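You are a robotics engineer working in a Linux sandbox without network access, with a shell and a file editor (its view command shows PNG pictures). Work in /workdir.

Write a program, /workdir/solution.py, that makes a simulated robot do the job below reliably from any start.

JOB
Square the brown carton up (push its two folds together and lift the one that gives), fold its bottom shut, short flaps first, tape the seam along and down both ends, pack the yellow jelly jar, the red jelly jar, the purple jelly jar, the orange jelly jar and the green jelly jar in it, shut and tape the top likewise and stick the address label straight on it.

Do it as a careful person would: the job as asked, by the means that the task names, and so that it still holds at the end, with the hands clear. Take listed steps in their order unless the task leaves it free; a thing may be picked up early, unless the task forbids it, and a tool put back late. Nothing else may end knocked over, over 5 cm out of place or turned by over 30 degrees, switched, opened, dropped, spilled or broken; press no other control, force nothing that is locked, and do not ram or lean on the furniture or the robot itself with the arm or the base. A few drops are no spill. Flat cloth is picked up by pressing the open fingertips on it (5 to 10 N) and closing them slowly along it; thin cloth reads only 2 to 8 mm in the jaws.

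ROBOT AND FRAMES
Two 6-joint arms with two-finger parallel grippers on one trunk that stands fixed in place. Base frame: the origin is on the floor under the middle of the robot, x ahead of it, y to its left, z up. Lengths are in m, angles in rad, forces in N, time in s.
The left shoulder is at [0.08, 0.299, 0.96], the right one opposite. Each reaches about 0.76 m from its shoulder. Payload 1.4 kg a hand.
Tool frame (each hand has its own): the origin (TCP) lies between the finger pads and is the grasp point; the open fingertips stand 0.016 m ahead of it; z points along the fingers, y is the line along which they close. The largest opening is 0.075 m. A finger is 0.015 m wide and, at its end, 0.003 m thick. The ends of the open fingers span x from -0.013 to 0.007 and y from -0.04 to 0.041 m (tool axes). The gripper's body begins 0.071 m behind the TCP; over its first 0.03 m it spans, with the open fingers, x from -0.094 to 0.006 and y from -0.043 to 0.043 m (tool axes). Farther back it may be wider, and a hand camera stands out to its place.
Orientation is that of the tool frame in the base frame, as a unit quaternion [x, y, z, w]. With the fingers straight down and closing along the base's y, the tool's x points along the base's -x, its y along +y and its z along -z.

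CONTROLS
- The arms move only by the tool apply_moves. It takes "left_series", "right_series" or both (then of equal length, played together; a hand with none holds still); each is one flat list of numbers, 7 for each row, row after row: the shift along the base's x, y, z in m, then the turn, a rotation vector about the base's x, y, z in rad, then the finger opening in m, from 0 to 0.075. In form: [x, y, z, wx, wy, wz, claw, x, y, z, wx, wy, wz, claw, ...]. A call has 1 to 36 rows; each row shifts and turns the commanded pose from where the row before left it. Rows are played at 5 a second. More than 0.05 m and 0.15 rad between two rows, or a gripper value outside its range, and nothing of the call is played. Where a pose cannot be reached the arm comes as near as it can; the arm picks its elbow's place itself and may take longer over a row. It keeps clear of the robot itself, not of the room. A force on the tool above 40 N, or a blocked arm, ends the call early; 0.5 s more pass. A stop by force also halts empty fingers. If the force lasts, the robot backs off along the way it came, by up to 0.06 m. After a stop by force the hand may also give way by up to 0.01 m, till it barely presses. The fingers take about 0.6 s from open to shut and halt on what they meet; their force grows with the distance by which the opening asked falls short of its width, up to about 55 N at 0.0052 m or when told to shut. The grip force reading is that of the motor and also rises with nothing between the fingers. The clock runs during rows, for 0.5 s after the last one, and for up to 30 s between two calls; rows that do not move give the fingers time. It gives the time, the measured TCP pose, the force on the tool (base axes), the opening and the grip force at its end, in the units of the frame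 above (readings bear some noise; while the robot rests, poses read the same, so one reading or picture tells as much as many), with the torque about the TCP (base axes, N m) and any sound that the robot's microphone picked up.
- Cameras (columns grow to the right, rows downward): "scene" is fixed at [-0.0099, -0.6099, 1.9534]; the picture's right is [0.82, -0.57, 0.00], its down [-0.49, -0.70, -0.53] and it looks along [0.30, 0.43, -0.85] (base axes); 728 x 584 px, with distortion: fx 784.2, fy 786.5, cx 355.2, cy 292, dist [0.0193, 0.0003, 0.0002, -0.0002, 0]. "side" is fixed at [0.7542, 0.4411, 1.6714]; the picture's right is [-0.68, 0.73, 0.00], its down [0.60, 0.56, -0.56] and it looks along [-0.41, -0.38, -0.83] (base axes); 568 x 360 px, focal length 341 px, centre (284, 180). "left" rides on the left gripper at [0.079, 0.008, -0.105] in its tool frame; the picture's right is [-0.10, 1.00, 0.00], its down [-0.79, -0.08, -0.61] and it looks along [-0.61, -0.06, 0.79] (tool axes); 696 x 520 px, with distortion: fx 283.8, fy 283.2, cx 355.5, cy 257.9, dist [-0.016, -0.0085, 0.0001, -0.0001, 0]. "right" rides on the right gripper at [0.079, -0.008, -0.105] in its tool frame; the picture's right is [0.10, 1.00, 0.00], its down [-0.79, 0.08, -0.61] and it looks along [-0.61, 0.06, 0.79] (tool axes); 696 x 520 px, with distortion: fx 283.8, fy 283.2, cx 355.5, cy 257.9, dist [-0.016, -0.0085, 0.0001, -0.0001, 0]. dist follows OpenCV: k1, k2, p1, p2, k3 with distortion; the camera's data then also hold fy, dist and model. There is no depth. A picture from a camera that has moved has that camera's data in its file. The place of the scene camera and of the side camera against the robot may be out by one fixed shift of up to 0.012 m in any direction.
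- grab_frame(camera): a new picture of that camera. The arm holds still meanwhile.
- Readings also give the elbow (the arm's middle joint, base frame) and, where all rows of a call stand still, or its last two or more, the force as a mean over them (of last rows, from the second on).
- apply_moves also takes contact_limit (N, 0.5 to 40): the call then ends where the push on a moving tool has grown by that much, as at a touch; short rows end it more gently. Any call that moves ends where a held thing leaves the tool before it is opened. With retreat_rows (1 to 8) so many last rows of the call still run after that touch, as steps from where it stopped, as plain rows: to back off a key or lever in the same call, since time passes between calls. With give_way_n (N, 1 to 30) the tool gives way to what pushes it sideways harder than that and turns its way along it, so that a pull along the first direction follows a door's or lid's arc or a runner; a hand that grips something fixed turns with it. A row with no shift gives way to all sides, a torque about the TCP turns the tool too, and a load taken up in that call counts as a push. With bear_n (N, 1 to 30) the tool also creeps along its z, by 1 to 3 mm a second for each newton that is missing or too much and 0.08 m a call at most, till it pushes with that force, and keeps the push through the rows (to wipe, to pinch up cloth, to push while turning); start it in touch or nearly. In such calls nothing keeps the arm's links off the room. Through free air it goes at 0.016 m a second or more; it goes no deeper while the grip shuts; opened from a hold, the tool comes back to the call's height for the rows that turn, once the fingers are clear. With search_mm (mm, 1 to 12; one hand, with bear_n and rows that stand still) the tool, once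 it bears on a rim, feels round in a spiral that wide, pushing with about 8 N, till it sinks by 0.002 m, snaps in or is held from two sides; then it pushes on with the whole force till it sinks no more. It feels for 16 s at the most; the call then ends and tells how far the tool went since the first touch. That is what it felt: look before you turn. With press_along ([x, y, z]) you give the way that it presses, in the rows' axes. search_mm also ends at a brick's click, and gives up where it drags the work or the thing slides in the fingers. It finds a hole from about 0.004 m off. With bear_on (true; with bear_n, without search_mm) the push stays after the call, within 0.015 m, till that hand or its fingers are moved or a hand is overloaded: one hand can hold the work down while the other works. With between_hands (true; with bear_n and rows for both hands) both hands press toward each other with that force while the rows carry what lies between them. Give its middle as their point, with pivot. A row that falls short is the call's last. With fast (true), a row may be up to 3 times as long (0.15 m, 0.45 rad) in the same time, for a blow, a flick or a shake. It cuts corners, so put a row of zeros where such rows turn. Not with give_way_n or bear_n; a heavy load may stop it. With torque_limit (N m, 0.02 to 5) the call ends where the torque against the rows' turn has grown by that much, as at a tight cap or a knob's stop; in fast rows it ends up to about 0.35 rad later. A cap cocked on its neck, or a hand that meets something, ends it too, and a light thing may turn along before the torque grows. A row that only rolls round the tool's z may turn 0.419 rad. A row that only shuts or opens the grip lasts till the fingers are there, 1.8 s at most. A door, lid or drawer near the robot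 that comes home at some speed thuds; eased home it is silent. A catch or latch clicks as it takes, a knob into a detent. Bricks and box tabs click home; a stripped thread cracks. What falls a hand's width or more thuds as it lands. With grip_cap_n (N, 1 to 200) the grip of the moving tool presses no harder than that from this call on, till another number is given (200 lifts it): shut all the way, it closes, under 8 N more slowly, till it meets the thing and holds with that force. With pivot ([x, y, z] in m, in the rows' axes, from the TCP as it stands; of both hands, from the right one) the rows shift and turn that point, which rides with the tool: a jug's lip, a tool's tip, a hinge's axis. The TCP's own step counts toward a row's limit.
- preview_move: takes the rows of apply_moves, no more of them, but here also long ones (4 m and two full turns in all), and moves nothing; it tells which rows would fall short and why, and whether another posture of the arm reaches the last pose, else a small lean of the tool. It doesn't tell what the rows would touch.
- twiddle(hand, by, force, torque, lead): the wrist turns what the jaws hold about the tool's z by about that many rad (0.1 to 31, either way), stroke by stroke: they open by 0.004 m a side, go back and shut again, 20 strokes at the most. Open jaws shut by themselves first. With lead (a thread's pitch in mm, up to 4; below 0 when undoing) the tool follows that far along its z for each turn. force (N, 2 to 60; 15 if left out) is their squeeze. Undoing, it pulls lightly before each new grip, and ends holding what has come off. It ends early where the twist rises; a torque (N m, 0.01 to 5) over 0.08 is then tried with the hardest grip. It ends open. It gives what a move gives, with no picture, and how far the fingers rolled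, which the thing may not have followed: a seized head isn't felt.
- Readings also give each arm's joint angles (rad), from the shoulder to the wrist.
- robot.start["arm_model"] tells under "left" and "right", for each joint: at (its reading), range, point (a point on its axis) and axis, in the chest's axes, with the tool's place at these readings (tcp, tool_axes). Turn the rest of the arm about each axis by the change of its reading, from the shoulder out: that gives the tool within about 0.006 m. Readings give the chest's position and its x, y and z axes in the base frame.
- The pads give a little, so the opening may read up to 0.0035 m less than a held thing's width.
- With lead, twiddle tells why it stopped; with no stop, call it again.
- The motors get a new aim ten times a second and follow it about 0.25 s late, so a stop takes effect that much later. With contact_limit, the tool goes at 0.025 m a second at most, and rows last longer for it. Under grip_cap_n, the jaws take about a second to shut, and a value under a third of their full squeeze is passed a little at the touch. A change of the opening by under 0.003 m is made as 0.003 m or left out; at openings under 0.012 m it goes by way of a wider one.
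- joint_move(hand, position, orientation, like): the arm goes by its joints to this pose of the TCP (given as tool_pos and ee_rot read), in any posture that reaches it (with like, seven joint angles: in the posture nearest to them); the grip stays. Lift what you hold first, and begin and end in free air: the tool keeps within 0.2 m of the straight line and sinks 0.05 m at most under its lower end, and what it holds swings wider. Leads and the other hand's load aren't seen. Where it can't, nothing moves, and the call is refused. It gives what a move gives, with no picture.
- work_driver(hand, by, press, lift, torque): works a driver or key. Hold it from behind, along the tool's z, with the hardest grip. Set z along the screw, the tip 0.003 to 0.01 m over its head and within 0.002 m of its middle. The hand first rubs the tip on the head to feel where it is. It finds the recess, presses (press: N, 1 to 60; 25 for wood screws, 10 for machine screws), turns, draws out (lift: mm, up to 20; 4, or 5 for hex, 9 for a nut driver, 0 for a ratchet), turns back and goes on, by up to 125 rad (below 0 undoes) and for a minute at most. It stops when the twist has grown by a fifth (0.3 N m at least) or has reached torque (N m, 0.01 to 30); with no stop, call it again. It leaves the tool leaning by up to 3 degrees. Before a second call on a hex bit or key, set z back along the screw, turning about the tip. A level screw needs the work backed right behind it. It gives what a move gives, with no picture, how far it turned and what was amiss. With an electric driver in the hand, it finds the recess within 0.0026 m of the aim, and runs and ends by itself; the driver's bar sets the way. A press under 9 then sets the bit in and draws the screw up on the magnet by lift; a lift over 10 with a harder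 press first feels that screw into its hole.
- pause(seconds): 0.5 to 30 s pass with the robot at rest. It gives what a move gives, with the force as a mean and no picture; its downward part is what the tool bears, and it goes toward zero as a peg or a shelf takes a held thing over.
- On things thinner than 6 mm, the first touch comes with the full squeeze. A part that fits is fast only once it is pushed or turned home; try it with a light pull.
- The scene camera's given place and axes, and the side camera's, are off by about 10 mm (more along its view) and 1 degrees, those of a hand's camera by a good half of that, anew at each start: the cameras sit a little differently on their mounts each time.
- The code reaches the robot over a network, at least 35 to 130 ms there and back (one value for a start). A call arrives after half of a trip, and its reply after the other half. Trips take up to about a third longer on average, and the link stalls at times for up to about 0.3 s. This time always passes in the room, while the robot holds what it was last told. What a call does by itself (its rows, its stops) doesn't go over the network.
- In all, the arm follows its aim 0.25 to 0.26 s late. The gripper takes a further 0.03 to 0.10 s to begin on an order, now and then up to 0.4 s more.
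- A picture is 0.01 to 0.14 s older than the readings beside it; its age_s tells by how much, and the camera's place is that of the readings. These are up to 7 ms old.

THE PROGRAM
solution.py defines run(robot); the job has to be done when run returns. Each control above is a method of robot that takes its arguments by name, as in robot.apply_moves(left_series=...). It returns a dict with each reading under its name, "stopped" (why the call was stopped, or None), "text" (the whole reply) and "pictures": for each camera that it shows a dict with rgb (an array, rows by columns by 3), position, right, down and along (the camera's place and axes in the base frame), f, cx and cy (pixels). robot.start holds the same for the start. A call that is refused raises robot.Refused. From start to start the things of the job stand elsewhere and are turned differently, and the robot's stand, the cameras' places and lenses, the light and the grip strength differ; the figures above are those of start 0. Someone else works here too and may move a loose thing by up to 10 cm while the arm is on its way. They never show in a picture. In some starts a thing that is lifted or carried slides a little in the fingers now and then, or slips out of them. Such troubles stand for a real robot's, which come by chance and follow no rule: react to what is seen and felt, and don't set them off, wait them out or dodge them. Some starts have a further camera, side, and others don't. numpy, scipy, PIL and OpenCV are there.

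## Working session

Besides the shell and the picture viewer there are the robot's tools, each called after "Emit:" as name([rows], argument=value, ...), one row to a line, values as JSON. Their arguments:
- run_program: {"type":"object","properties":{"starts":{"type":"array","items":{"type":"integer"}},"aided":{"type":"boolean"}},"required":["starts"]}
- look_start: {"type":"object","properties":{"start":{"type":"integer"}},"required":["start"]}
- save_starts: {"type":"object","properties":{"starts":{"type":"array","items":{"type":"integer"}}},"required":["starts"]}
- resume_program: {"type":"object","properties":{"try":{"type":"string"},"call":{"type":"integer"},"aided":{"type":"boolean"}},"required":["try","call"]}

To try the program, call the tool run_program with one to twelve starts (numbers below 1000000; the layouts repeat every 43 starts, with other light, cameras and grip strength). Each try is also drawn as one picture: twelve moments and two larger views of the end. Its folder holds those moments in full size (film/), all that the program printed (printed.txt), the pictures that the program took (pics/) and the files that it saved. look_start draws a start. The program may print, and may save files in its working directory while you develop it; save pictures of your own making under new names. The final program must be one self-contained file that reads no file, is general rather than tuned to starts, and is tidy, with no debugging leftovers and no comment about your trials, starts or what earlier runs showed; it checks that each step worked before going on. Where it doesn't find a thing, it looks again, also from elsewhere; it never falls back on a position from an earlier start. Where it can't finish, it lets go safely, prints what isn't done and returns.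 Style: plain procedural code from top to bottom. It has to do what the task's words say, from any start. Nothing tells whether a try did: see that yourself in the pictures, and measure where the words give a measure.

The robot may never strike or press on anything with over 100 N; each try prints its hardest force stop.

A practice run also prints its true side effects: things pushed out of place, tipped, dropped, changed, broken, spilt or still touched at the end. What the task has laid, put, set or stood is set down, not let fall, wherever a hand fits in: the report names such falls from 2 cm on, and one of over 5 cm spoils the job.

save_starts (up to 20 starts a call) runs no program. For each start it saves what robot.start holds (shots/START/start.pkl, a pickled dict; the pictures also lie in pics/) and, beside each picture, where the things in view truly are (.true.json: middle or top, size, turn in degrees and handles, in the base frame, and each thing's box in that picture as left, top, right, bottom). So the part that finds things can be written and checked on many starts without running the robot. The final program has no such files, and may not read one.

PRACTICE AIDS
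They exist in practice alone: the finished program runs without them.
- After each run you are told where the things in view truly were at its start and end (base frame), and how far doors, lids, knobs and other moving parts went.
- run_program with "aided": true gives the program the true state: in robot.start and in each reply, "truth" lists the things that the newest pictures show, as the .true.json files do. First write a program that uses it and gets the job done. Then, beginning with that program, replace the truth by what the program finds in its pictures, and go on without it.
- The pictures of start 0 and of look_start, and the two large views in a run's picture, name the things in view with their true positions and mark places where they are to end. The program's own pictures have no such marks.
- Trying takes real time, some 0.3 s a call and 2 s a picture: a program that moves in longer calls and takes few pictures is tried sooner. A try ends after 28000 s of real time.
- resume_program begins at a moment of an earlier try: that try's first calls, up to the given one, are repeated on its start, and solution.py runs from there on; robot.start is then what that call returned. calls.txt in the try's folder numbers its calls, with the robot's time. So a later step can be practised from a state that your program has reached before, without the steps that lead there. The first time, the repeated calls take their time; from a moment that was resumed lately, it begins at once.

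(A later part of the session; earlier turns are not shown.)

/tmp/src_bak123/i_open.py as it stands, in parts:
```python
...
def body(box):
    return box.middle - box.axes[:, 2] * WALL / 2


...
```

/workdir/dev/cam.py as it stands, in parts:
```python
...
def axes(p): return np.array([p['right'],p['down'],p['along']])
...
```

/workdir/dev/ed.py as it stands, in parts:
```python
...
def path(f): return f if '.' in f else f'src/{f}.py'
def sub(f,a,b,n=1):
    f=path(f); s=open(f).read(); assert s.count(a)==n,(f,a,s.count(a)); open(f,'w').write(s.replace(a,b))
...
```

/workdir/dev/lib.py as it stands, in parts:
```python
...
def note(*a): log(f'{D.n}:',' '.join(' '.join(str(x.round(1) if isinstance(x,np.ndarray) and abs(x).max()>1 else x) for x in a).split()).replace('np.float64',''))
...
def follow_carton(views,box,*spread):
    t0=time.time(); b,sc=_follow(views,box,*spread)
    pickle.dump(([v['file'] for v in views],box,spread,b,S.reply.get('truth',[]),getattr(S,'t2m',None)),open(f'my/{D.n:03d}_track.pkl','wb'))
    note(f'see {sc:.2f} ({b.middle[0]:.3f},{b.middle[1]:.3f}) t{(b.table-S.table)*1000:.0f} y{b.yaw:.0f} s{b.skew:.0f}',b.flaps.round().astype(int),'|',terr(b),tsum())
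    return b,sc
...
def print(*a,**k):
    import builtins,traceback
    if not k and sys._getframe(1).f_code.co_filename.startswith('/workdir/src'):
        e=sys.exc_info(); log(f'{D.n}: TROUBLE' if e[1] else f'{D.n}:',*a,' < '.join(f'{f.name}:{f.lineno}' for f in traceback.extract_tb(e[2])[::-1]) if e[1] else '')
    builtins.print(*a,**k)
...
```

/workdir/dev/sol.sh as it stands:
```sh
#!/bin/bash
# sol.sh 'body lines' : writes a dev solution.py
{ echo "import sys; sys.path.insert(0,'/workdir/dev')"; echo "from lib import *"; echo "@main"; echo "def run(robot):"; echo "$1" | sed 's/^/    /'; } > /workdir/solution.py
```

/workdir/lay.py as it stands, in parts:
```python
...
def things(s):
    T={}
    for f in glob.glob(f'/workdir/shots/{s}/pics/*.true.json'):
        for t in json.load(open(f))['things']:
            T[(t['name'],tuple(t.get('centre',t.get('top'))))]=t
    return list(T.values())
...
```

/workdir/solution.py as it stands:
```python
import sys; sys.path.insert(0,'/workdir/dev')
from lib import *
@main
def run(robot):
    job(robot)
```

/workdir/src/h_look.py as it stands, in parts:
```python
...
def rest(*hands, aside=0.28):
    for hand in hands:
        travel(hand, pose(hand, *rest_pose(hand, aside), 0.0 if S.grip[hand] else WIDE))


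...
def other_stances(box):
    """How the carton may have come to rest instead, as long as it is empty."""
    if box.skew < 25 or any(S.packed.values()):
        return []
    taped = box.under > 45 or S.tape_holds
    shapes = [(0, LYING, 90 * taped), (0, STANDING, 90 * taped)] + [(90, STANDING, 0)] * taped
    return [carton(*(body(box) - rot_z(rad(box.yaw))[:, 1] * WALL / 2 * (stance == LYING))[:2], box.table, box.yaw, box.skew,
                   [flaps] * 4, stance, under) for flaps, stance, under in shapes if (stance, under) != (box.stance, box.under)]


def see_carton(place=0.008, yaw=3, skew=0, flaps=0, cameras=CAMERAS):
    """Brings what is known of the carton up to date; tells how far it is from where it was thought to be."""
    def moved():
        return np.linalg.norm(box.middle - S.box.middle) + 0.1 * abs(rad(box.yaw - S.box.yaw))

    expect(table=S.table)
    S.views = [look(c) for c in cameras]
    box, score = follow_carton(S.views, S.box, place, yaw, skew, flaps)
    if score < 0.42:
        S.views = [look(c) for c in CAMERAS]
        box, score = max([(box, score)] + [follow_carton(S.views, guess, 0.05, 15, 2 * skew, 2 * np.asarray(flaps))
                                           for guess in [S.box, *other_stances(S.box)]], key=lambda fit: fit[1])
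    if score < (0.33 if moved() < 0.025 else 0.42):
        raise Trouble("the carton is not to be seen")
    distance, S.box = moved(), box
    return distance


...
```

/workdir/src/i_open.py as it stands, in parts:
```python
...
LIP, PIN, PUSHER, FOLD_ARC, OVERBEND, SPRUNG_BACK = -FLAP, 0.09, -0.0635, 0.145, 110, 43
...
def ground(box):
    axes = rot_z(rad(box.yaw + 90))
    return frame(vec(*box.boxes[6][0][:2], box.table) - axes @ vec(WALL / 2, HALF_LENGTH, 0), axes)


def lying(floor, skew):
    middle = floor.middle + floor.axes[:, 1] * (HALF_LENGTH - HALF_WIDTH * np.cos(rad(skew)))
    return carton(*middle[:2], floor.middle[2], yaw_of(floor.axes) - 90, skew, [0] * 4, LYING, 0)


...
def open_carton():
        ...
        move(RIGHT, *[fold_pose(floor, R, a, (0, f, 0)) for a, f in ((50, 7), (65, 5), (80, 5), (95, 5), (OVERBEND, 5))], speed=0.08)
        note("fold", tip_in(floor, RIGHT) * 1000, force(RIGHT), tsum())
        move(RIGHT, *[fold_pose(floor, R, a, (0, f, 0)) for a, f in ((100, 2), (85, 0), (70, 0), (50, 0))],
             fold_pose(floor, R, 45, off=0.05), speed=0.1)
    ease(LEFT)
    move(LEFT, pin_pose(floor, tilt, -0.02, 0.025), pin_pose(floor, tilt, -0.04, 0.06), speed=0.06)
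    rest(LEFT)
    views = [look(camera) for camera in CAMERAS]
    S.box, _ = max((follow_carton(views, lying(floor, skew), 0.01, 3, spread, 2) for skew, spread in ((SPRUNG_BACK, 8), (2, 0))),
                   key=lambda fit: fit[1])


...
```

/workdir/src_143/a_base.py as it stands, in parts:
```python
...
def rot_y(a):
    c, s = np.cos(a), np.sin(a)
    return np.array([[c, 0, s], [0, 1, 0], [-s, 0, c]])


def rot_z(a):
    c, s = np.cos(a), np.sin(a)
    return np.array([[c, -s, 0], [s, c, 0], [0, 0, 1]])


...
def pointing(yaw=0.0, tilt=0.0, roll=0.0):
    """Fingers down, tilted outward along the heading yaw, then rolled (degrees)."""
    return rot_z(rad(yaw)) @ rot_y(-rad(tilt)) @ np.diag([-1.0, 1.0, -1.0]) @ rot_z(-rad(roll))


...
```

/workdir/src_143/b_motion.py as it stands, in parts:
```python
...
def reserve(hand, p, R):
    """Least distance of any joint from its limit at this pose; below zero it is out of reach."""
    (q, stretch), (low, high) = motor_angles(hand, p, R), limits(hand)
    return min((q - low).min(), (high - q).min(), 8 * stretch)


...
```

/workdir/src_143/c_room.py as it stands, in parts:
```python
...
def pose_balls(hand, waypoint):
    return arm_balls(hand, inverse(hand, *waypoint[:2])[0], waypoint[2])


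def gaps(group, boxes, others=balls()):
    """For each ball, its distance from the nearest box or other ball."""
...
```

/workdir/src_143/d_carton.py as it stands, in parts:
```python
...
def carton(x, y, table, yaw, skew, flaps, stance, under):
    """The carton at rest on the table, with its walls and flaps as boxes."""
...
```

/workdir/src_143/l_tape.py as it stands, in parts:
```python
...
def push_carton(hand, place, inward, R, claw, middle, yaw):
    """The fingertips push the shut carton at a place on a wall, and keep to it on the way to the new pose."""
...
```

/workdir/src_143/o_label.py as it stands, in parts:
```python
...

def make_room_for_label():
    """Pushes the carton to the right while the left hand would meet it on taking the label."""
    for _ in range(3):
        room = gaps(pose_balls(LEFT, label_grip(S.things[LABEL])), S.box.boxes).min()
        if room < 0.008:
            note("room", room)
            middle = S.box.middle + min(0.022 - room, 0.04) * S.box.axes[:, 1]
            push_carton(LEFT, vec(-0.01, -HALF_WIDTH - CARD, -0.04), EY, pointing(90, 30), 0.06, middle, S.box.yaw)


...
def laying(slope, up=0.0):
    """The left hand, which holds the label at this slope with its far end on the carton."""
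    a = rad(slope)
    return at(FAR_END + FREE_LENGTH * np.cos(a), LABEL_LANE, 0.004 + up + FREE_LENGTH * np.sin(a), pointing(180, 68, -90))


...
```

```bash
cd /workdir; cat dev/ed.py; grep -n "label_on" src/*.py; grep -n "^def on(" -A6 src/*.py; grep -n "^def pointing" -A8 src/*.py;  grep -n "^def at(" -A4 src/*.py; sed -n 32,75p src/o_label.py; python3 - <<'E'
import sys; sys.path.insert(0,'/workdir/dev')
from lib import *
print(pointing(0,62,-90).T, (pointing(0,62,-90)@rot_y(rad(10))).T,sep='\n')
E
```

```text
import os; os.chdir('/workdir')
def path(f): return f if '.' in f else f'src/{f}.py'
def sub(f,a,b,n=1):
    f=path(f); s=open(f).read(); assert s.count(a)==n,(f,a,s.count(a)); open(f,'w').write(s.replace(a,b))
def swap(f,first,nxt,new):
    "replace from `first` up to (not including) `nxt` (None: end of file)"
    f=path(f); s=open(f).read(); i=s.index(first); j=s.index(nxt,i+1) if nxt else len(s); open(f,'w').write(s[:i]+new+s[j:])
src/b_motion.py:24:    S.bent, S.straddle, S.label_on, S.gun_place, S.attempt = np.zeros(4), STRADDLE, False, None, 0
src/o_label.py:95:    S.label_on = True
src/o_label.py:113:        S.label_on = False
src/p_job.py:151:    if not (S.grip[LEFT] or S.label_on):
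src/p_job.py:160:    if not S.label_on:
src/g_plan.py:9:def on(base, tip, R, claw=0.0, push=(0, 0, 0)):
src/g_plan.py-10-    """A waypoint in a frame such as the carton's: the fingertips' place, the hand's axes, its opening and its push."""
src/g_plan.py-11-    R = base.axes @ R
src/g_plan.py-12-    return base.middle + base.axes @ tip - R @ TIP, R, claw, np.r_[base.axes @ push, 0, 0, 0]
src/g_plan.py-13-
src/g_plan.py-14-
src/g_plan.py-15-def tip_in(base, hand):
src/a_base.py:69:def pointing(yaw=0.0, tilt=0.0, roll=0.0):
src/a_base.py-70-    """Fingers down, tilted outward along the heading yaw, then rolled (degrees)."""
src/a_base.py-71-    return rot_z(rad(yaw)) @ rot_y(-rad(tilt)) @ np.diag([-1.0, 1.0, -1.0]) @ rot_z(-rad(roll))
src/a_base.py-72-
src/a_base.py-73-
src/a_base.py-74-# ---------------------------------------------------------------- arm kinematics
src/a_base.py-75-# Joints: base yaw, shoulder, elbow, wrist pitch, wrist yaw, roll.
src/a_base.py-76-
src/a_base.py-77-ARM_BASE = {LEFT: vec(0.06, 0.3, 0.96), RIGHT: vec(0.06, -0.3, 0.96)}
src/j_close.py:12:def at(u, w, z, R, claw=0.0, push=(0, 0, 0)):
src/j_close.py-13-    return on(S.box, (u, w, z), R, claw, push)
src/j_close.py-14-
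src/j_close.py-15-
src/j_close.py-16-def on_flap(flap, angle, r, along, R, claw=0.0, press=0.0, off=0.0):

def seen_on_carton(views):
    spots = S.box.middle + (patch(-0.045, 0.045, -0.03, 0.03) + (0, LABEL_LANE, CARD)) @ S.box.axes.T
    return any(colour_layer([view], spots[None], "white").mean() > 0.35 for view in views)


def label_grip(label):
    """Open jaws over and under the end that stands out from the feeder."""
    def at_tilt(tilt):
        return on(frame(label.p, label.R), (0.014 - LABEL_HALF[0], 0, 0), pointing(0, tilt, -90), 0.03)

    return at_tilt(choose((62, 56, 68, 50), lambda tilt: spare(LEFT, [at_tilt(tilt)], back=0.08))[0])


def take_label():
    rest(RIGHT, aside=ASIDE)
    goal = approach(LEFT, LABEL, label_grip, 0.08)
    label = S.things[LABEL]
    move(LEFT, (goal[0] - 0.03 * label.R[:, 0], *goal[1:]), speed=0.06)
    settle(LEFT)
    move(LEFT, goal, speed=0.04)
    settle(LEFT)
    close(LEFT)
    move(LEFT, *[pose(LEFT, goal[0] + label.R @ by) for by in ((-0.01, 0, 0.015), (-0.03, 0, 0.055), (-0.05, 0, 0.115))], speed=0.035)
    hold(LEFT, LABEL, *where(LEFT))
    S.things["feeder"] = label
    travel(LEFT, laying(34, 0.05))
    if still_on_feeder(label):
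        unhold(LEFT)
        S.things[LABEL] = S.things.pop("feeder")
        raise Trouble("the label stayed on the feeder")


def laying(slope, up=0.0):
    """The left hand, which holds the label at this slope with its far end on the carton."""
    a = rad(slope)
    return at(FAR_END + FREE_LENGTH * np.cos(a), LABEL_LANE, 0.004 + up + FREE_LENGTH * np.sin(a), pointing(180, 68, -90))


def press_label():
    """The right fingertips come down on the label's far end and wipe on to its middle."""
    R, _ = choose([pointing(h, t, r) for t in (35, 25, 45) for h in (230, 215, 245) for r in (0, 90, -90)],
                  lambda R: spare(RIGHT, [at(FAR_END + s, LABEL_LANE, z, R) for s, z in ((0.02, 0.04), (0.05, 0.006))], (), other_arm(RIGHT)))
    note("wiper", _, [(t.get("centre"), t.get("yaw"), t.get("tilt")) for t in truth(LABEL)])
[[-0.     1.    -0.   ]
 [ 0.469  0.     0.883]
 [ 0.883  0.    -0.469]]
[[-0.153  0.985  0.082]
 [ 0.469  0.     0.883]
 [ 0.87   0.174 -0.462]]
```

```bash
cd /workdir; python3 - <<'E'
import sys; sys.path.insert(0,'/workdir/dev')
from ed import *
sub('b_motion',"    S.bent, S.straddle, S.label_on, S.gun_place, S.attempt = np.zeros(4), STRADDLE, False, None, 0",
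 "    S.bent, S.straddle, S.label_on, S.label_slant, S.gun_place, S.attempt = np.zeros(4), STRADDLE, False, 0, None, 0")
sub('o_label','''def make_room_for_label():
    """Pushes the carton to the right while the left hand would meet it on taking the label."""
    for _ in range(3):
        room = gaps(pose_balls(LEFT, label_grip(S.things[LABEL])), S.box.boxes).min()
        if room < 0.008:
            note("room", room)
            middle = S.box.middle + min(0.022 - room, 0.04) * S.box.axes[:, 1]
            push_carton(LEFT, vec(-0.01, -HALF_WIDTH - CARD, -0.04), EY, pointing(90, 30), 0.06, middle, S.box.yaw)
''','''def choose_label_slant():
    """The left hand holds the label at a slant if it can't lay it down straight otherwise."""
    for S.label_slant in range(0, 21, 4):
        if min(reserve(LEFT, *laying(slope)[:2]) for slope in (34, 6)) > 0.08:
            return


def make_room_for_label():
    """Pushes the carton to the right while the left hand would meet it on taking the label."""
    choose_label_slant()
    for _ in range(3):
        room = gaps(pose_balls(LEFT, label_grip(S.things[LABEL])), S.box.boxes).min()
        note("slant", S.label_slant, room)
        if room < 0.008:
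            middle = S.box.middle + min(0.022 - room, 0.04) * S.box.axes[:, 1]
            push_carton(LEFT, vec(-0.01, -HALF_WIDTH - CARD, -0.04), EY, pointing(90, 30), 0.06, middle, S.box.yaw)
            choose_label_slant()
''')
sub('o_label','''def label_grip(label):''','''def pinching(heading, tilt):
    return pointing(heading, tilt, -90) @ rot_y(-rad(S.label_slant))


def label_grip(label):''')
sub('o_label',"pointing(0, tilt, -90), 0.03)","pinching(0, tilt), 0.03)")
sub('o_label',"np.sin(a), pointing(180, 68, -90))","np.sin(a), pinching(180, 68))")
sub('h_look','''    if box.skew < 25 or any(S.packed.values()):
        return []
    taped = box.under > 45 or S.tape_holds
    shapes = [(0, LYING, 90 * taped), (0, STANDING, 90 * taped)] + [(90, STANDING, 0)] * taped
    return [carton(*(body(box) - rot_z(rad(box.yaw))[:, 1] * WALL / 2 * (stance == LYING))[:2], box.table, box.yaw, box.skew,
                   [flaps] * 4, stance, under) for flaps, stance, under in shapes if (stance, under) != (box.stance, box.under)]
''','''    if any(S.packed.values()):
        return []
    taped = box.under > 45 or S.tape_holds
    opened = [lying(ground(box), skew) for skew in (2, 22, SPRUNG_BACK) if box.stance == LYING and not taped and abs(skew - box.skew) > 10]
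    shapes = [] if box.skew < 25 else [(0, LYING, 90 * taped), (0, STANDING, 90 * taped)] + [(90, STANDING, 0)] * taped
    return opened + [carton(*(body(box) - rot_z(rad(box.yaw))[:, 1] * WALL / 2 * (stance == LYING))[:2], box.table, box.yaw, box.skew,
                            [flaps] * 4, stance, under) for flaps, stance, under in shapes if (stance, under) != (box.stance, box.under)]
''')
sub('h_look',"follow_carton(S.views, guess, 0.05, 15, 2 * skew, 2 * np.asarray(flaps))","follow_carton(S.views, guess, 0.05, 15, 2 * skew or 8 * (10 < guess.skew < 70), 2 * np.asarray(flaps))")
sub('i_open','''    S.box, _ = max((follow_carton(views, lying(floor, skew), 0.01, 3, spread, 2) for skew, spread in ((SPRUNG_BACK, 8), (2, 0))),
                   key=lambda fit: fit[1])
''','''    S.box, score = max((follow_carton(views, lying(floor, skew), 0.01, 3, spread, 2) for skew, spread in ((SPRUNG_BACK, 8), (2, 0))),
                       key=lambda fit: fit[1])
    if score < 0.45:
        rest(RIGHT)
        see_carton(0.02, 4, 8 * (S.box.skew > 10))
''')
E
sed -n 213,250p src/i_open.py; grep -n "def rest(" -A14 src/*.py | cut -d- -f3-
dev/sol.sh "job(robot)"; timeout 550 python3 dev/dry.py | tail -2 | cut -c1-600;  grep -h "slant\|FAIL\|ALL DONE" /tmp/dry/log.txt | tail; sed -n 95,135p runs/144_start431/calls.txt | tr '\n' ';'
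```

```text
        room_for(edge_balls(upright(at))), 0.008 + room_for(edge_balls(upright(at, skew))) if skew < 70 else 1), 0.02)
    return upright(place, skew).middle * (1, 1, 0), place[2]


def stand_up():
    """Takes the lying carton by its upper flap, swings it under the hand and sets it down on its far end; the hand keeps hold."""
    def swing(aside):
        return [aloft(box, body(box) + share * (goal - body(box)) + away * aside, box.yaw + share * (yaw - box.yaw), pitch * (90 - droop), gap)
                for share, away, pitch, gap in SWING]

    grip, _ = flap_grip(S.box)
    travel(RIGHT, backed(flap_pose(S.box, S.box.skew, *grip), 0.05))
    see_carton(0.004, 1, 2, 2)
    check_things()
    box, (u, tilt, droop), relaxed = S.box, grip, min(S.box.skew + 6, 90)
    goal, yaw = working_place(relaxed)
    note("place", *goal[:2], yaw)
    move(RIGHT, flap_pose(box, box.skew, *grip), speed=0.08)
    shift(RIGHT, 0.008 * EZ, speed=0.02, claw=0.0)
    shift(RIGHT, 0.012 * EZ, speed=0.03)
    check_flap(RIGHT)
    steps, _ = choose([swing(aside * vec(-0.4, -1, 0)) for aside in (0, 0.02, 0.04, 0.06)], lambda steps: room_on_way(steps[1:5]), 0.025)
    note("swing", _)
    path = [flap_pose(step, box.skew, u, tilt, claw=0.0) for step in steps]
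    move(RIGHT, *path[:-1], speed=0.1)
    settle(RIGHT)
    move(RIGHT, path[-1], speed=0.03)
    check_flap(RIGHT)
    expect(x=goal[0], y=goal[1], yaw=yaw, stance=STANDING, skew=relaxed)
    see_carton(0.008, 3, 8 if box.skew < 70 else 3, 4)
src/h_look.py:13:def rest(*hands, aside=0.28):
    for hand in hands:
        travel(hand, pose(hand, *rest_pose(hand, aside), 0.0 if S.grip[hand] else WIDE))


def look_around():
    """Pictures from many sides, taken with the hands that hold nothing."""
    views = []
    for hand in (h for h in HANDS if not busy(h)):
        for entry in SURVEY[1:7]:
            if spare(hand, [survey_pose(hand, *entry)], carton_boxes(), other_arm(hand)) >= 1:
                with suppress(Trouble):
                    travel(hand, survey_pose(hand, *entry))
                    views.append(look(hand))
        rest(hand)
end 0 905
travel.l[r0.04 ] travel.r[r0.04 ] together.l[r0.11 ] together.r[r0.04 R-0 ] stand_up.r[r0.10 ] fold.r[r0.04 ] close.l[O-17 B-15] turn_far_flap.r[r0.04 ] let_go_of_flap.r[r0.11 ] let_go_of_flap.l[r0.10 ] close.r[r0.12 O-17 B-15] roll.r[O-5 ] roll.l[O-5 ] lift_off.l[r0.14 ] hand_over.r[O-17 ] hand_over.l[O-17 ] set_down.r[B-14] take_jar.l[r0.14 ] pack_jar.l[r0.04 ] set_down.l[B-14] take_jar.r[r0.04 ] pack_jar.r[r0.04 ] take_label.l[B-3]
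0: slant 0 0.17395531368730943
0: slant 0 0.17395531368730943
0: slant 0 0.17395531368730943
0: ALL DONE
95 143.6 s apply_moves;96 144.8 s apply_moves;97 145.9 s pause;98 145.9 s grab_frame;99 146.0 s grab_frame;100 146.1 s grab_frame;101 150.1 s apply_moves;102 154.7 s apply_moves;103 155.7 s pause;104 155.8 s grab_frame;105 155.9 s grab_frame;106 156.0 s grab_frame;107 158.9 s apply_moves;108 160.9 s apply_moves;109 161.9 s apply_moves;110 162.9 s apply_moves;111 163.9 s apply_moves;112 165.9 s apply_moves;113 167.1 s apply_moves;114 168.7 s apply_moves;115 169.8 s pause;116 169.8 s grab_frame;117 169.9 s grab_frame;118 170.0 s grab_frame;119 172.1 s apply_moves;120 173.1 s apply_moves;121 174.4 s apply_moves;122 175.6 s apply_moves;123 179.0 s apply_moves;124 182.4 s apply_moves;125 185.4 s apply_moves;126 187.7 s apply_moves;127 189.6 s apply_moves;128 192.6 s apply_moves;129 193.7 s pause;130 193.8 s grab_frame;131 193.9 s grab_frame;132 194.0 s grab_frame;133 199.1 s apply_moves;134 203.0 s apply_moves;135 204.1 s pause;
```

```bash
cd /workdir; python3 - <<'E'
import sys; sys.path.insert(0,'/workdir/dev')
from ed import *
sub('i_open','''        rest(RIGHT)
        see_carton(0.02, 4, 8''','''        see_carton(0.02, 4, 8''')
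E
sed -n 140,156p runs/144_start431/calls.txt | tr '\n' ';'; grep "STEP 10" runs/144_start2007/log.txt
dev/sol.sh "t=robot.start['time_s']
if t<160: init(robot,'144_start431',100); job(robot,1,3)
elif t<300: init(robot,'144_start431',149); see_carton_anew(); job(robot,1,3)
else: init(robot,'144_start2007',848); job(robot,10)"
```

```text
140 205.3 s grab_frame;141 205.4 s grab_frame;142 208.2 s apply_moves;143 209.6 s apply_moves;144 211.0 s apply_moves;145 212.0 s apply_moves;146 213.4 s apply_moves;147 214.8 s apply_moves;148 217.8 s apply_moves;149 219.6 s apply_moves;150 220.6 s pause;151 220.7 s grab_frame;152 220.8 s grab_frame;153 220.9 s grab_frame;154 221.9 s grab_frame;155 222.0 s grab_frame;156 222.1 s grab_frame;848: STEP 10 sticking the label on 1223 1835
```

Emit:
resume_program(try="144_start431", call=100, aided=true)

```text
start 431: the program ran to its end; ended at 636 s after 314 calls; force stops 0; side effects: none; picture: runs/145_start431/film.png
truly, at the start (base frame, m): brown carton middle [0.484, -0.119, 0.742], turned -62.0 degrees; jelly jar middle [0.536, 0.262, 0.772], turned -148.0 degrees; brown carton inside top [0.444, -0.14, 0.818], turned -62.0 degrees; jelly jar middle [0.624, 0.28, 0.772], turned -137.0 degrees; jelly jar middle [0.449, 0.091, 0.772], turned -89.0 degrees; jelly jar middle [0.407, -0.589, 0.772], turned -6.0 degrees; jelly jar middle [0.506, -0.574, 0.772], turned -143.0 degrees; address label middle [0.638, 0.14, 0.815], turned -79.0 degrees; brown carton back bottom flap middle [0.475, -0.293, 0.751], turned to 0.0 degrees (shut 90.0, open 0.0); brown carton right bottom flap middle [0.495, -0.323, 0.744], turned to -0.0 degrees (shut 90.0, open 0.0); gift tag box middle [0.62, 0.385, 0.755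], turned -82.0 degrees; red tape gun middle [0.559, -0.433, 0.769], turned 10.0 degrees; brown carton front bottom flap middle [0.405, -0.161, 0.742], turned to 0.0 degrees (shut 90.0, open 0.0)
truly, at the end (base frame, m): brown carton middle [0.362, 0.072, 0.866], turned -118.0 degrees; jelly jar middle [0.491, 0.404, 0.773], turned -39.0 degrees; brown carton inside top [0.43, 0.036, 0.911], turned -118.0 degrees; jelly jar middle [0.624, 0.28, 0.772], turned -137.0 degrees; jelly jar middle [0.437, 0.307, 0.773], turned -119.0 degrees; jelly jar middle [0.407, -0.589, 0.772], turned -6.0 degrees; jelly jar middle [0.506, -0.574, 0.772], turned -143.0 degrees; address label middle [0.638, 0.14, 0.815], turned -79.0 degrees; brown carton front bottom flap middle [0.396, 0.054, 0.917], turned to 90.3 degrees (shut 90.0, open 0.0); brown carton left bottom flap middle [0.463, 0.099, 0.913], turned to 90.0 degrees (shut 90.0, open 0.0); brown carton right wall middle [0.376, -0.065, 0.866], turned to 88.6 degrees (shut 90.0, open 0.0); brown carton left wall middle [0.482, 0.132, 0.866], turned to 88.6 degrees (shut 90.0, open 0.0); brown carton right bottom flap middle [0.395, -0.031, 0.913], turned to 90.0 degrees (shut 90.0, open 0.0); brown carton front top flap middle [0.363, 0.072, 0.778], turned to 1.4 degrees (shut 90.0, open 0.0); brown carton right top flap middle [0.376, -0.064, 0.782], turned to 1.2 degrees (shut 90.0, open 0.0); brown carton back bottom flap middle [0.462, 0.014, 0.917], turned to 90.2 degrees (shut 90.0, open 0.0)
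truly, parts that move: brown carton back bottom flap turns from 90 (shut) to 0 (open) degrees: 0 at the start, -13.4 to 90.3 on the way, 90.2 at the end; brown carton right bottom flap turns from 90 (shut) to 0 (open) degrees: -0 at the start, -0.9 to 100.3 on the way, 90 at the end; brown carton front bottom flap turns from 90 (shut) to 0 (open) degrees: 0 at the start, -9.7 to 90.3 on the way, 90.3 at the end; brown carton left bottom flap turns from 90 (shut) to 0 (open) degrees: 0 at the start, 0 to 101 on the way, 90 at the end; brown carton back wall turns from 90 (shut) to 0 (open) degrees: 178 at the start, 70 to 178 on the way, 91.4 at the end; brown carton left wall turns from 90 (shut) to 0 (open) degrees: 2 at the start, 2 to 110 on the way, 88.6 at the end; brown carton back top flap turns from 90 (shut) to 0 (open) degrees: 0 at the start, -0.7 to 1.1 on the way, 0.2 at the end; brown carton left top flap turns from 90 (shut) to 0 (open) degrees: 0 at the start, -1.3 to 0 on the way, -1.2 at the end
```

Emit:
resume_program(try="144_start2007", call=848, aided=true)

```text
start 2007: the program ran to its end; ended at 1359 s after 93 calls; force stops 0; side effects: none; picture: runs/146_start2007/film.png
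truly, at the start (base frame, m): brown carton middle [0.531, -0.134, 0.742], turned -101.0 degrees; jelly jar middle [0.426, 0.252, 0.772], turned -111.0 degrees; brown carton inside top [0.487, -0.125, 0.818], turned -101.0 degrees; jelly jar middle [0.39, 0.053, 0.772], turned -41.0 degrees; jelly jar middle [0.397, 0.387, 0.772], turned 24.0 degrees; jelly jar middle [0.411, -0.617, 0.772], turned -58.0 degrees; jelly jar middle [0.526, -0.633, 0.772], turned -31.0 degrees; address label middle [0.562, 0.119, 0.815], turned -66.0 degrees; brown carton back bottom flap middle [0.415, -0.264, 0.751], turned to 0.0 degrees (shut 90.0, open 0.0); gift tag box middle [0.62, 0.385, 0.755], turned -82.0 degrees; brown carton right wall middle [0.496, -0.315, 0.744], turned to 2.0 degrees (shut 90.0, open 0.0); brown carton back wall middle [0.502, -0.281, 0.751], turned to 178.0 degrees (shut 90.0, open 0.0)
truly, at the end (base frame, m): brown carton middle [0.512, -0.197, 0.792], turned -161.0 degrees; jelly jar middle [0.554, -0.087, 0.78], turned 116.0 degrees; brown carton inside top [0.486, -0.125, 0.748], turned -161.0 degrees; jelly jar middle [0.408, -0.139, 0.78], turned 34.0 degrees; jelly jar middle [0.481, -0.11, 0.776], turned -149.0 degrees; jelly jar middle [0.463, -0.177, 0.779], turned 9.0 degrees; jelly jar middle [0.536, -0.152, 0.779], turned 81.0 degrees; address label middle [0.47, -0.102, 0.845], turned -71.0 degrees; brown carton right top flap middle [0.414, -0.149, 0.839], turned to 89.9 degrees (shut 90.0, open 0.0); brown carton right wall middle [0.378, -0.162, 0.792], turned to 88.2 degrees (shut 90.0, open 0.0); brown carton front top flap middle [0.499, -0.161, 0.843], turned to 89.7 degrees (shut 90.0, open 0.0); brown carton back top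 flap middle [0.469, -0.09, 0.843], turned to 90.2 degrees (shut 90.0, open 0.0); brown carton back wall middle [0.456, -0.054, 0.792], turned to 91.8 degrees (shut 90.0, open 0.0); brown carton front bottom flap middle [0.499, -0.161, 0.742], turned to 90.0 degrees (shut 90.0, open 0.0); brown carton left top flap middle [0.554, -0.102, 0.839], turned to 89.9 degrees (shut 90.0, open 0.0); brown carton back bottom flap middle [0.469, -0.09, 0.742], turned to 90.0 degrees (shut 90.0, open 0.0)
truly, parts that move: brown carton back bottom flap turns from 90 (shut) to 0 (open) degrees: 0 at the start, -12.7 to 90.3 on the way, 90 at the end; brown carton right wall turns from 90 (shut) to 0 (open) degrees: 2 at the start, 2 to 110.1 on the way, 88.2 at the end; brown carton back wall turns from 90 (shut) to 0 (open) degrees: 178 at the start, 69.9 to 178 on the way, 91.8 at the end; brown carton back top flap turns from 90 (shut) to 0 (open) degrees: 0 at the start, -7 to 90.3 on the way, 90.2 at the end; brown carton front bottom flap turns from 90 (shut) to 0 (open) degrees: 0 at the start, -8.3 to 90.3 on the way, 90 at the end; brown carton left bottom flap turns from 90 (shut) to 0 (open) degrees: 0 at the start, 0 to 97.7 on the way, 89.7 at the end; brown carton left wall turns from 90 (shut) to 0 (open) degrees: 2 at the start, 2 to 110.1 on the way, 88.2 at the end; brown carton left top flap turns from 90 (shut) to 0 (open) degrees: 0 at the start, -1.3 to 107.7 on the way, 89.9 at the end
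```

```bash
cd /workdir; ls -d runs/14[5-9]*; cut -c1-200 runs/145*/log.txt | head -60; cut -c1-200 runs/146*/log.txt
```

```text
runs/145_start431
runs/146_start2007
100: STEP 1 squaring the carton up 146 89
100: slide [0. 0. 0.] 1.3
106: see 0.72 (0.467,-0.159) t-0 y-91 s2 [0 0 0 0] |
106: orange 0.46 0.44
115: lip 15.737250158779581 [-69.6 84.2 14.8]
122: see 0.36 (0.464,-0.141) t0 y-90 s42 [-2 0 1 1] | err[-19 47 7] y0.7 s40 t0
122: see 0.75 (0.471,-0.161) t1 y-91 s2 [0 1 0 0] | err[0 0 0] y0.1 s-0 t0
122: slide [0. 0. 0.] 1.19
128: see 0.72 (0.471,-0.160) t1 y-91 s2 [0 1 0 0] | err[0 0 0] y0.1 s-0 t0
128: orange 0.43 0.46
133: lip 15.214263143867534 [-71.8 86.4 6.6]
138: see 0.72 (0.473,-0.162) t1 y-91 s2 [0 1 0 0] | err[0 1 0] y-0.0 s-0 t0
144: fold [ -63.9 -108. 101. ] [ 1.3 -6.4 2.2] fb2
145: fold [-59.5 52.4 141.9] [ 1.4 -2.4 0.2]
153: see 0.74 (0.492,-0.113) t0 y-101 s47 [ 1 0 0 -3] | err[-1 0 0] y-0.1 s-0 t0 rw47
153: see 0.31 (0.492,-0.135) t1 y-100 s2 [ 2 0 -2 -1] | err[21 -51 -3] y1.4 s-45 t0 rw47
159: see 0.71 (0.492,-0.112) t-0 y-101 s47 [ 1 0 -1 -3] | err[-1 0 0] y-0.3 s-0 t0 rw47
159: place 0.45481884831736236 0.0578991072203277 -118
162: swing 0.04286260350819394
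173: see 0.61 (0.444,0.053) t0 y-118 s55 [-3 14 1 0] | err[0 0 -2] y0.6 s-0 t91 bb2 rw56
173: STEP 2 shutting and taping the bottom 254 185
180: fold 0 [-61.6 36.5 -9.6] lb101 rw87
186: see 0.60 (0.408,0.028) t0 y-118 s88 [49 18 0 0] | err[-1 1 -1] y-0.6 s0 t90 lb51 rw87
192: far [ 4.4 -1.2 -0.5] 2.8
199: see 0.55 (0.406,0.023) t0 y-119 s82 [49 12 -8 1] | err[-1 -2 -1] y-1.0 s1 t88 bb-5 fb-8 lb51 rw81
205: fold 1 [ 44.1 -38.8 -3.6] bb-5 fb-7 lb51 rb100 rw87
211: fold 1 [70. 6.8 4.7] bb-5 fb-9 lb51 rb90 rw87
213: kept [69.5 5.6 3.8] [-0.3 -0.4 5. ] err[6 1 1] y-2.0 s0 t90 bb-5 fb-9 lb51 rb91 rw87
221: see 0.63 (0.416,0.036) t0 y-117 s88 [51 88 -1 -3] | err[-1 3 1] y-1.0 s0 t90 bb-5 lb51 rb91 rw87
226: fold 0 [-11.2 -30.1 3.6] bb-5 ft4 lb95 rb97 rw87
237: see 0.57 (0.416,0.036) t0 y-118 s88 [93 89 0 -4] | err[-1 3 1] y-1.9 s0 t90 bb-5 ft4 lb95 rb98 rw87
237: slid [ 1.4 -30.3 1.4] 14.366809142022344 [78.6 -0.1 0.7] err[-1 3 1] y-1.9 s0 t90 bb-5 ft4 lb95 rb98 rw87
239: eased 0.4019541115532244 bb-5 ft4 lb96 rb96 rw87
244: see 0.57 (0.416,0.037) t0 y-117 s88 [96 96 0 -6] | err[-2 3 1] y-0.5 s0 t90 bb-5 ft4 lb96 rb96 rw87
244: straddle [ 0.9 -31.3 -4.3] err[-2 3 1] y-0.5 s0 t90 bb-5 ft4 lb96 rb96 rw87
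250: far [-1.6 -0.2 0. ] 2.8
251: far [-1.6 -0. 0. ] 2.6
252: far [-0.923 -0.273 0. ] 2.6
259: far [-1.2 -1.5 1.1] 2.8
267: fold 2 [ 2.9 -16.7 3.5] bb45 fb90 ft-4 lb90 rb90 rw89
274: see 0.54 (0.425,0.034) t0 y-117 s88 [90 90 91 30] | err[-4 1 1] y1.0 s-1 t90 bb32 fb90 ft-6 lb90 rb90 rw89
281: fold 3 [71.9 15. 4.7] bb90 fb90 lb90 rb90 rw89
288: see 0.55 (0.416,0.037) t0 y-118 s88 [90 90 52 91] | err[-1 2 1] y-0.8 s-1 t90 bb90 fb53 lb90 rb90 rw89
297: fold 2 [-65.2 -4.7 4.6] bb90 fb90 lb90 rb90 rw89
303: see 0.62 (0.416,0.036) t0 y-116 s88 [90 90 90 91] | err[1 3 1] y0.8 s-1 t90 bb86 fb90 lb90 rb90 rw89
307: tape gun 0.9 0.83
307: thing tape gun h[1 -1 0]r[1 1 0]
319: see 0.67 (0.417,0.036) t0 y-116 s88 [90 90 90 91] | err[0 4 1] y0.7 s-1 t90 bb86 fb90 lb90 rb90
319: gun 0.51 [ 0.7 -1.2 0.2 0.7] h[-1 -2 -2]r[0 -2 1] h[-2 -2 -1]r[-1 -2 -1]
323: roll [126. 1. -42.] h[-3 -3 -1]r[-1 -5 -1] err[0 4 1] y0.7 s-1 t90
324: roll [126. 0. -30.] h[-4 -3 -1]r[-3 -5 -2] err[0 3 1] y0.7 s-1 t90 rip
325: roll [126. -0. 1.] h[-3 -3 -1]r[-1 -3 -3] err[0 3 1] y0.7 s-1 t90
326: roll [96. 0. 28.] h[-2 -3 -1]r[0 -3 -3] err[0 3 1] y0.7 s-1 t90
331: roll [88. 2. 24.] h[-2 -2 -2]r[-1 -4 -2] err[0 3 1] y0.7 s-1 t90
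332: roll [92. 1. 18.] h[-2 -4 -1]r[-1 -3 -3] err[0 3 1] y0.7 s-1 t90 rip
333: roll [76. 2. 18.] h[-1 -3 -1]r[-2 -4 -2] err[0 3 1] y0.7 s-1 t90
334: roll [56. 3. 17.] h[-1 -3 -1]r[1 -4 -2] err[0 3 1] y0.7 s-1 t90 rip
335: roll [34. 2. 18.] h[-1 -3 -2]r[0 -3 -1] err[0 3 1] y0.7 s-1 t90 rip
336: roll [13. 2. 18.] h[-1 -3 -1]r[-1 -5 -2] err[0 3 1] y0.7 s-1 t90 rip
337: roll [12. -1. 28.] h[-2 -3 -1]r[-2 -4 -3] err[0 3 1] y0.7 s-1 t90
848: STEP 10 sticking the label on 1223 1336
852: see 0.59 (0.403,-0.005) t0 y-113 s91 [90 90 90 90] | err[-1 -3 4] y0.1 s-1 t90 bb90 bt90 ft90 lb90 lt90 rt90 rw88
860: see 0.60 (0.464,-0.069) t-0 y-156 s91 [90 90 90 90] | err[2 0 3] y0.9 s-1 t90 bb90 bt90 fb90 ft90 lt90 rt90 rw88
868: see 0.59 (0.469,-0.081) t-0 y-163 s91 [90 90 90 90] | err[2 0 3] y1.1 s-1 t90 bb90 bt90 fb90 ft90 lt90 rt90 rw88
868: slant 0 -0.013708647888608531
876: see 0.62 (0.482,-0.120) t-0 y-162 s91 [90 90 90 90] | err[3 0 3] y1.0 s-1 t90 bb90 bt90 fb90 ft90 lt90 rt90 rw88
876: slant 4 0.006401391634527291
884: see 0.64 (0.488,-0.137) t-0 y-161 s91 [90 90 90 90] | err[2 0 3] y1.4 s-1 t90 bb90 bt90 fb90 ft90 lt90 rt90 rw88
884: slant 8 0.02870912211601454
886: LAB >see_thing true ((22.7), 0) est 23.0 carton true -162.3 est -160.9 hand x 105.8 aim 105.9 roll -4.0
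889: address label 1.03 0.77
889: thing address label [0 0 0]
889: LAB <see_thing true ((22.7), 0) est 22.8 carton true -162.3 est -160.9 hand x 105.8 aim 105.9 roll -4.0
898: LAB >close true ((22.7), 0) est 22.8 carton true -162.3 est -160.9 hand x 105.7 aim 105.7 roll -4.0
899: LAB <close true ((22.7), 0) est 22.8 carton true -162.3 est -160.9 hand x 106.3 aim 105.7 roll -3.6
901: LAB >still_on_feeder true ((18.7), 38) est None carton true -162.3 est -160.9 hand x 101.6 aim 101.6 roll -3.3
905: LAB <still_on_feeder true ((18.7), 36) est None carton true -162.3 est -160.9 hand x 101.6 aim 101.6 roll -3.3
910: see 0.54 (0.488,-0.137) t-0 y-162 s91 [90 90 90 90] | err[2 1 3] y0.6 s-1 t90 bb90 bt90 ft90 lt90 rt90 rw88
922: LAB >press_label true ((17.7), 10) est None carton true -162.3 est -161.7 hand x 100.7 aim 100.9 roll -3.5
922: wiper 1 [([0.475, -0.103, 0.856], -71.0, 10)]
925: LAB <press_label true ((17.7), 10) est None carton true -162.3 est -161.7 hand x 100.6 aim 100.9 roll -2.5
929: LAB >wipe_label true ((16.7), 5) est None carton true -162.3 est -161.7 hand x 135.0 aim 135.0 roll -22.1
941: see 0.66 (0.487,-0.137) t-0 y-161 s91 [90 90 90 90] | err[2 0 3] y1.4 s-1 t90 bb90 bt90 fb90 ft90 lt90 rt90 rw88
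941: label [{'name': 'address label', 'centre': [0.47, -0.102, 0.845], 'size': [0.076, 0.114, 0.0], 'yaw': -71.0, 'tilt': 0, 'foot_top_z': [0.845, 0.846]}] [-161.0]
941: LAB <wipe_label true ((17.7), 0) est None carton true -162.3 est -160.9 hand x 135.1 aim 135.0 roll -22.2
941: ALL DONE
end 941 1359
```

```bash
cd /workdir && cat build.py && ls src dev | head -80 && python3 build.py && python3 dev/unused.py; wc solution.py; grep -n "note(" solution.py | head; diff solution.py solution_143.py
```

```text
import glob,re,ast
s=''.join(open(f).read() for f in sorted(glob.glob('/workdir/src/*.py')))
s=''.join(l for l in s.splitlines(True) if not l.lstrip().startswith('note('))
ast.parse(s); assert not re.search(r'\b(note|truth|tsum|herr|terr)\(',s)
open('/workdir/solution.py','w').write(s); print(len(s.splitlines()),'lines; longest',max(map(len,s.splitlines())))
t=ast.parse(s); names=[n.id for n in ast.walk(t) if isinstance(n,ast.Name) and isinstance(n.ctx,ast.Load)]
defs=[n.name for n in t.body if isinstance(n,ast.FunctionDef)]+[x.id for n in t.body if isinstance(n,ast.Assign) for tg in n.targets for x in ast.walk(tg) if isinstance(x,ast.Name)]
print('unused',[d for d in defs if d not in names],'twice',{d for d in defs if defs.count(d)>1})
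dev:
__pycache__
allq.py
ba.py
ba3.py
blk.py
cam.py
chk1.py
close.py
close2.py
data.py
depth.py
dry.py
ed.py
exp1.py
fallen.py
fit.py
flapscan.py
folds.py
gauge.py
geo.py
grips.py
gunk.py
ho.py
jars.py
kin.py
kp.py
labels.py
layouts.py
lib.py
lib0.py
lids.py
mont.py
mont_end.py
mont_jars.py
mont_jars2.py
mont_lab.py
mont_walls.py
moved.py
ortho.py
post.py
prof.py
quick.py
resid.py
retrack.py
search1.py
search2.py
search3.py
search4.py
search5.py
search6.py
search7.py
sol.sh
solo.sh
steps.sh
straddles.py
strips.py
t.py
t1.py
t2.py
t3.py
t4.py
t5.py
t6.py
test_fallen.py
unused.py

src:
a_base.py
b_motion.py
c_room.py
d_carton.py
e_see.py
f_find.py
g_plan.py
h_look.py
i_open.py
j_close.py
k_carry.py
l_tape.py
2804 lines; longest 150
unused ['run'] twice {'KINDS', 'LABEL', 'GUN'}
S never read set() never set set()
  2804  16443 125841 solution.py
274c274
<     S.bent, S.straddle, S.label_on, S.label_slant, S.gun_place, S.attempt = np.zeros(4), STRADDLE, False, 0, None, 0
---
>     S.bent, S.straddle, S.label_on, S.gun_place, S.attempt = np.zeros(4), STRADDLE, False, None, 0
1235c1235
<     if any(S.packed.values()):
---
>     if box.skew < 25 or any(S.packed.values()):
1238,1241c1238,1240
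<     opened = [lying(ground(box), skew) for skew in (2, 22, SPRUNG_BACK) if box.stance == LYING and not taped and abs(skew - box.skew) > 10]
<     shapes = [] if box.skew < 25 else [(0, LYING, 90 * taped), (0, STANDING, 90 * taped)] + [(90, STANDING, 0)] * taped
<     return opened + [carton(*(body(box) - rot_z(rad(box.yaw))[:, 1] * WALL / 2 * (stance == LYING))[:2], box.table, box.yaw, box.skew,
<                             [flaps] * 4, stance, under) for flaps, stance, under in shapes if (stance, under) != (box.stance, box.under)]
---
>     shapes = [(0, LYING, 90 * taped), (0, STANDING, 90 * taped)] + [(90, STANDING, 0)] * taped
>     return [carton(*(body(box) - rot_z(rad(box.yaw))[:, 1] * WALL / 2 * (stance == LYING))[:2], box.table, box.yaw, box.skew,
>                    [flaps] * 4, stance, under) for flaps, stance, under in shapes if (stance, under) != (box.stance, box.under)]
1254c1253
<         box, score = max([(box, score)] + [follow_carton(S.views, guess, 0.05, 15, 2 * skew or 8 * (10 < guess.skew < 70), 2 * np.asarray(flaps))
---
>         box, score = max([(box, score)] + [follow_carton(S.views, guess, 0.05, 15, 2 * skew, 2 * np.asarray(flaps))
1419,1422c1418,1419
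<     S.box, score = max((follow_carton(views, lying(floor, skew), 0.01, 3, spread, 2) for skew, spread in ((SPRUNG_BACK, 8), (2, 0))),
<                        key=lambda fit: fit[1])
<     if score < 0.45:
<         see_carton(0.02, 4, 8 * (S.box.skew > 10))
---
>     S.box, _ = max((follow_carton(views, lying(floor, skew), 0.01, 3, spread, 2) for skew, spread in ((SPRUNG_BACK, 8), (2, 0))),
>                    key=lambda fit: fit[1])
2521,2527d2517
< def choose_label_slant():
<     """The left hand holds the label at a slant if it can't lay it down straight otherwise."""
<     for S.label_slant in range(0, 21, 4):
<         if min(reserve(LEFT, *laying(slope)[:2]) for slope in (34, 6)) > 0.08:
<             return
< 
< 
2530d2519
<     choose_label_slant()
2536d2524
<             choose_label_slant()
2548,2551d2535
< def pinching(heading, tilt):
<     return pointing(heading, tilt, -90) @ rot_y(-rad(S.label_slant))
< 
< 
2555c2539
<         return on(frame(label.p, label.R), (0.014 - LABEL_HALF[0], 0, 0), pinching(0, tilt), 0.03)
---
>         return on(frame(label.p, label.R), (0.014 - LABEL_HALF[0], 0, 0), pointing(0, tilt, -90), 0.03)
2582c2566
<     return at(FAR_END + FREE_LENGTH * np.cos(a), LABEL_LANE, 0.004 + up + FREE_LENGTH * np.sin(a), pinching(180, 68))
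---
>     return at(FAR_END + FREE_LENGTH * np.cos(a), LABEL_LANE, 0.004 + up + FREE_LENGTH * np.sin(a), pointing(180, 68, -90))
```

```bash
cd /workdir && grep -n "^KINDS\|^LABEL \|^GUN \|KINDS\[\|^LABEL\b\|^GUN\b" solution.py | head -20; grep -n "label_slant" solution.py; python3 -c "import solution; print('ok')"; cp solution.py solution_147.py; rm -rf src_147; cp -r src src_147; grep -n "open(\|truth\|imwrite\|\.save" solution.py | head
```

```text
942:GUN, LABEL, JARS = "tape gun", "address label", ("yellow", "red", "purple", "orange", "green")
959:KINDS = {name: kind(0, JAR_EDGES, JAR_BODY, 0.064,
964:KINDS.update({FALLEN[name]: kind(JAR_RADIUS, [ON_ITS_SIDE[:2]], ON_ITS_SIDE[2], JAR_RADIUS,
970:KINDS[GUN] = kind(0.029, GUN_EDGES, GUN_BODY, 0.05,
975:KINDS.update({form: kind(0.055, [edgewise[:2]], edgewise[2], 0.05,
980:KINDS[LABEL] = kind(0.075, [LABEL_EDGES, box_edges([FEEDER], 3)], [FEEDER], 0.075,
988:    return SimpleNamespace(p=p, R=R, score=score, boxes=boxes_at(p, R, KINDS[name].boxes + overhang))
992:    points, ways, boxes = outline_at(p, R, KINDS[name].edges, KINDS[name].boxes)
1007:    sort = KINDS[name]
1014:    sort, points = KINDS[name], window(near, S.table + height)
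1027:    sort = KINDS[name]
274:    S.bent, S.straddle, S.label_on, S.label_slant, S.gun_place, S.attempt = np.zeros(4), STRADDLE, False, 0, None, 0
2521:def choose_label_slant():
2523:    for S.label_slant in range(0, 21, 4):
2530:    choose_label_slant()
2536:            choose_label_slant()
2549:    return pointing(heading, tilt, -90) @ rot_y(-rad(S.label_slant))
ok
```

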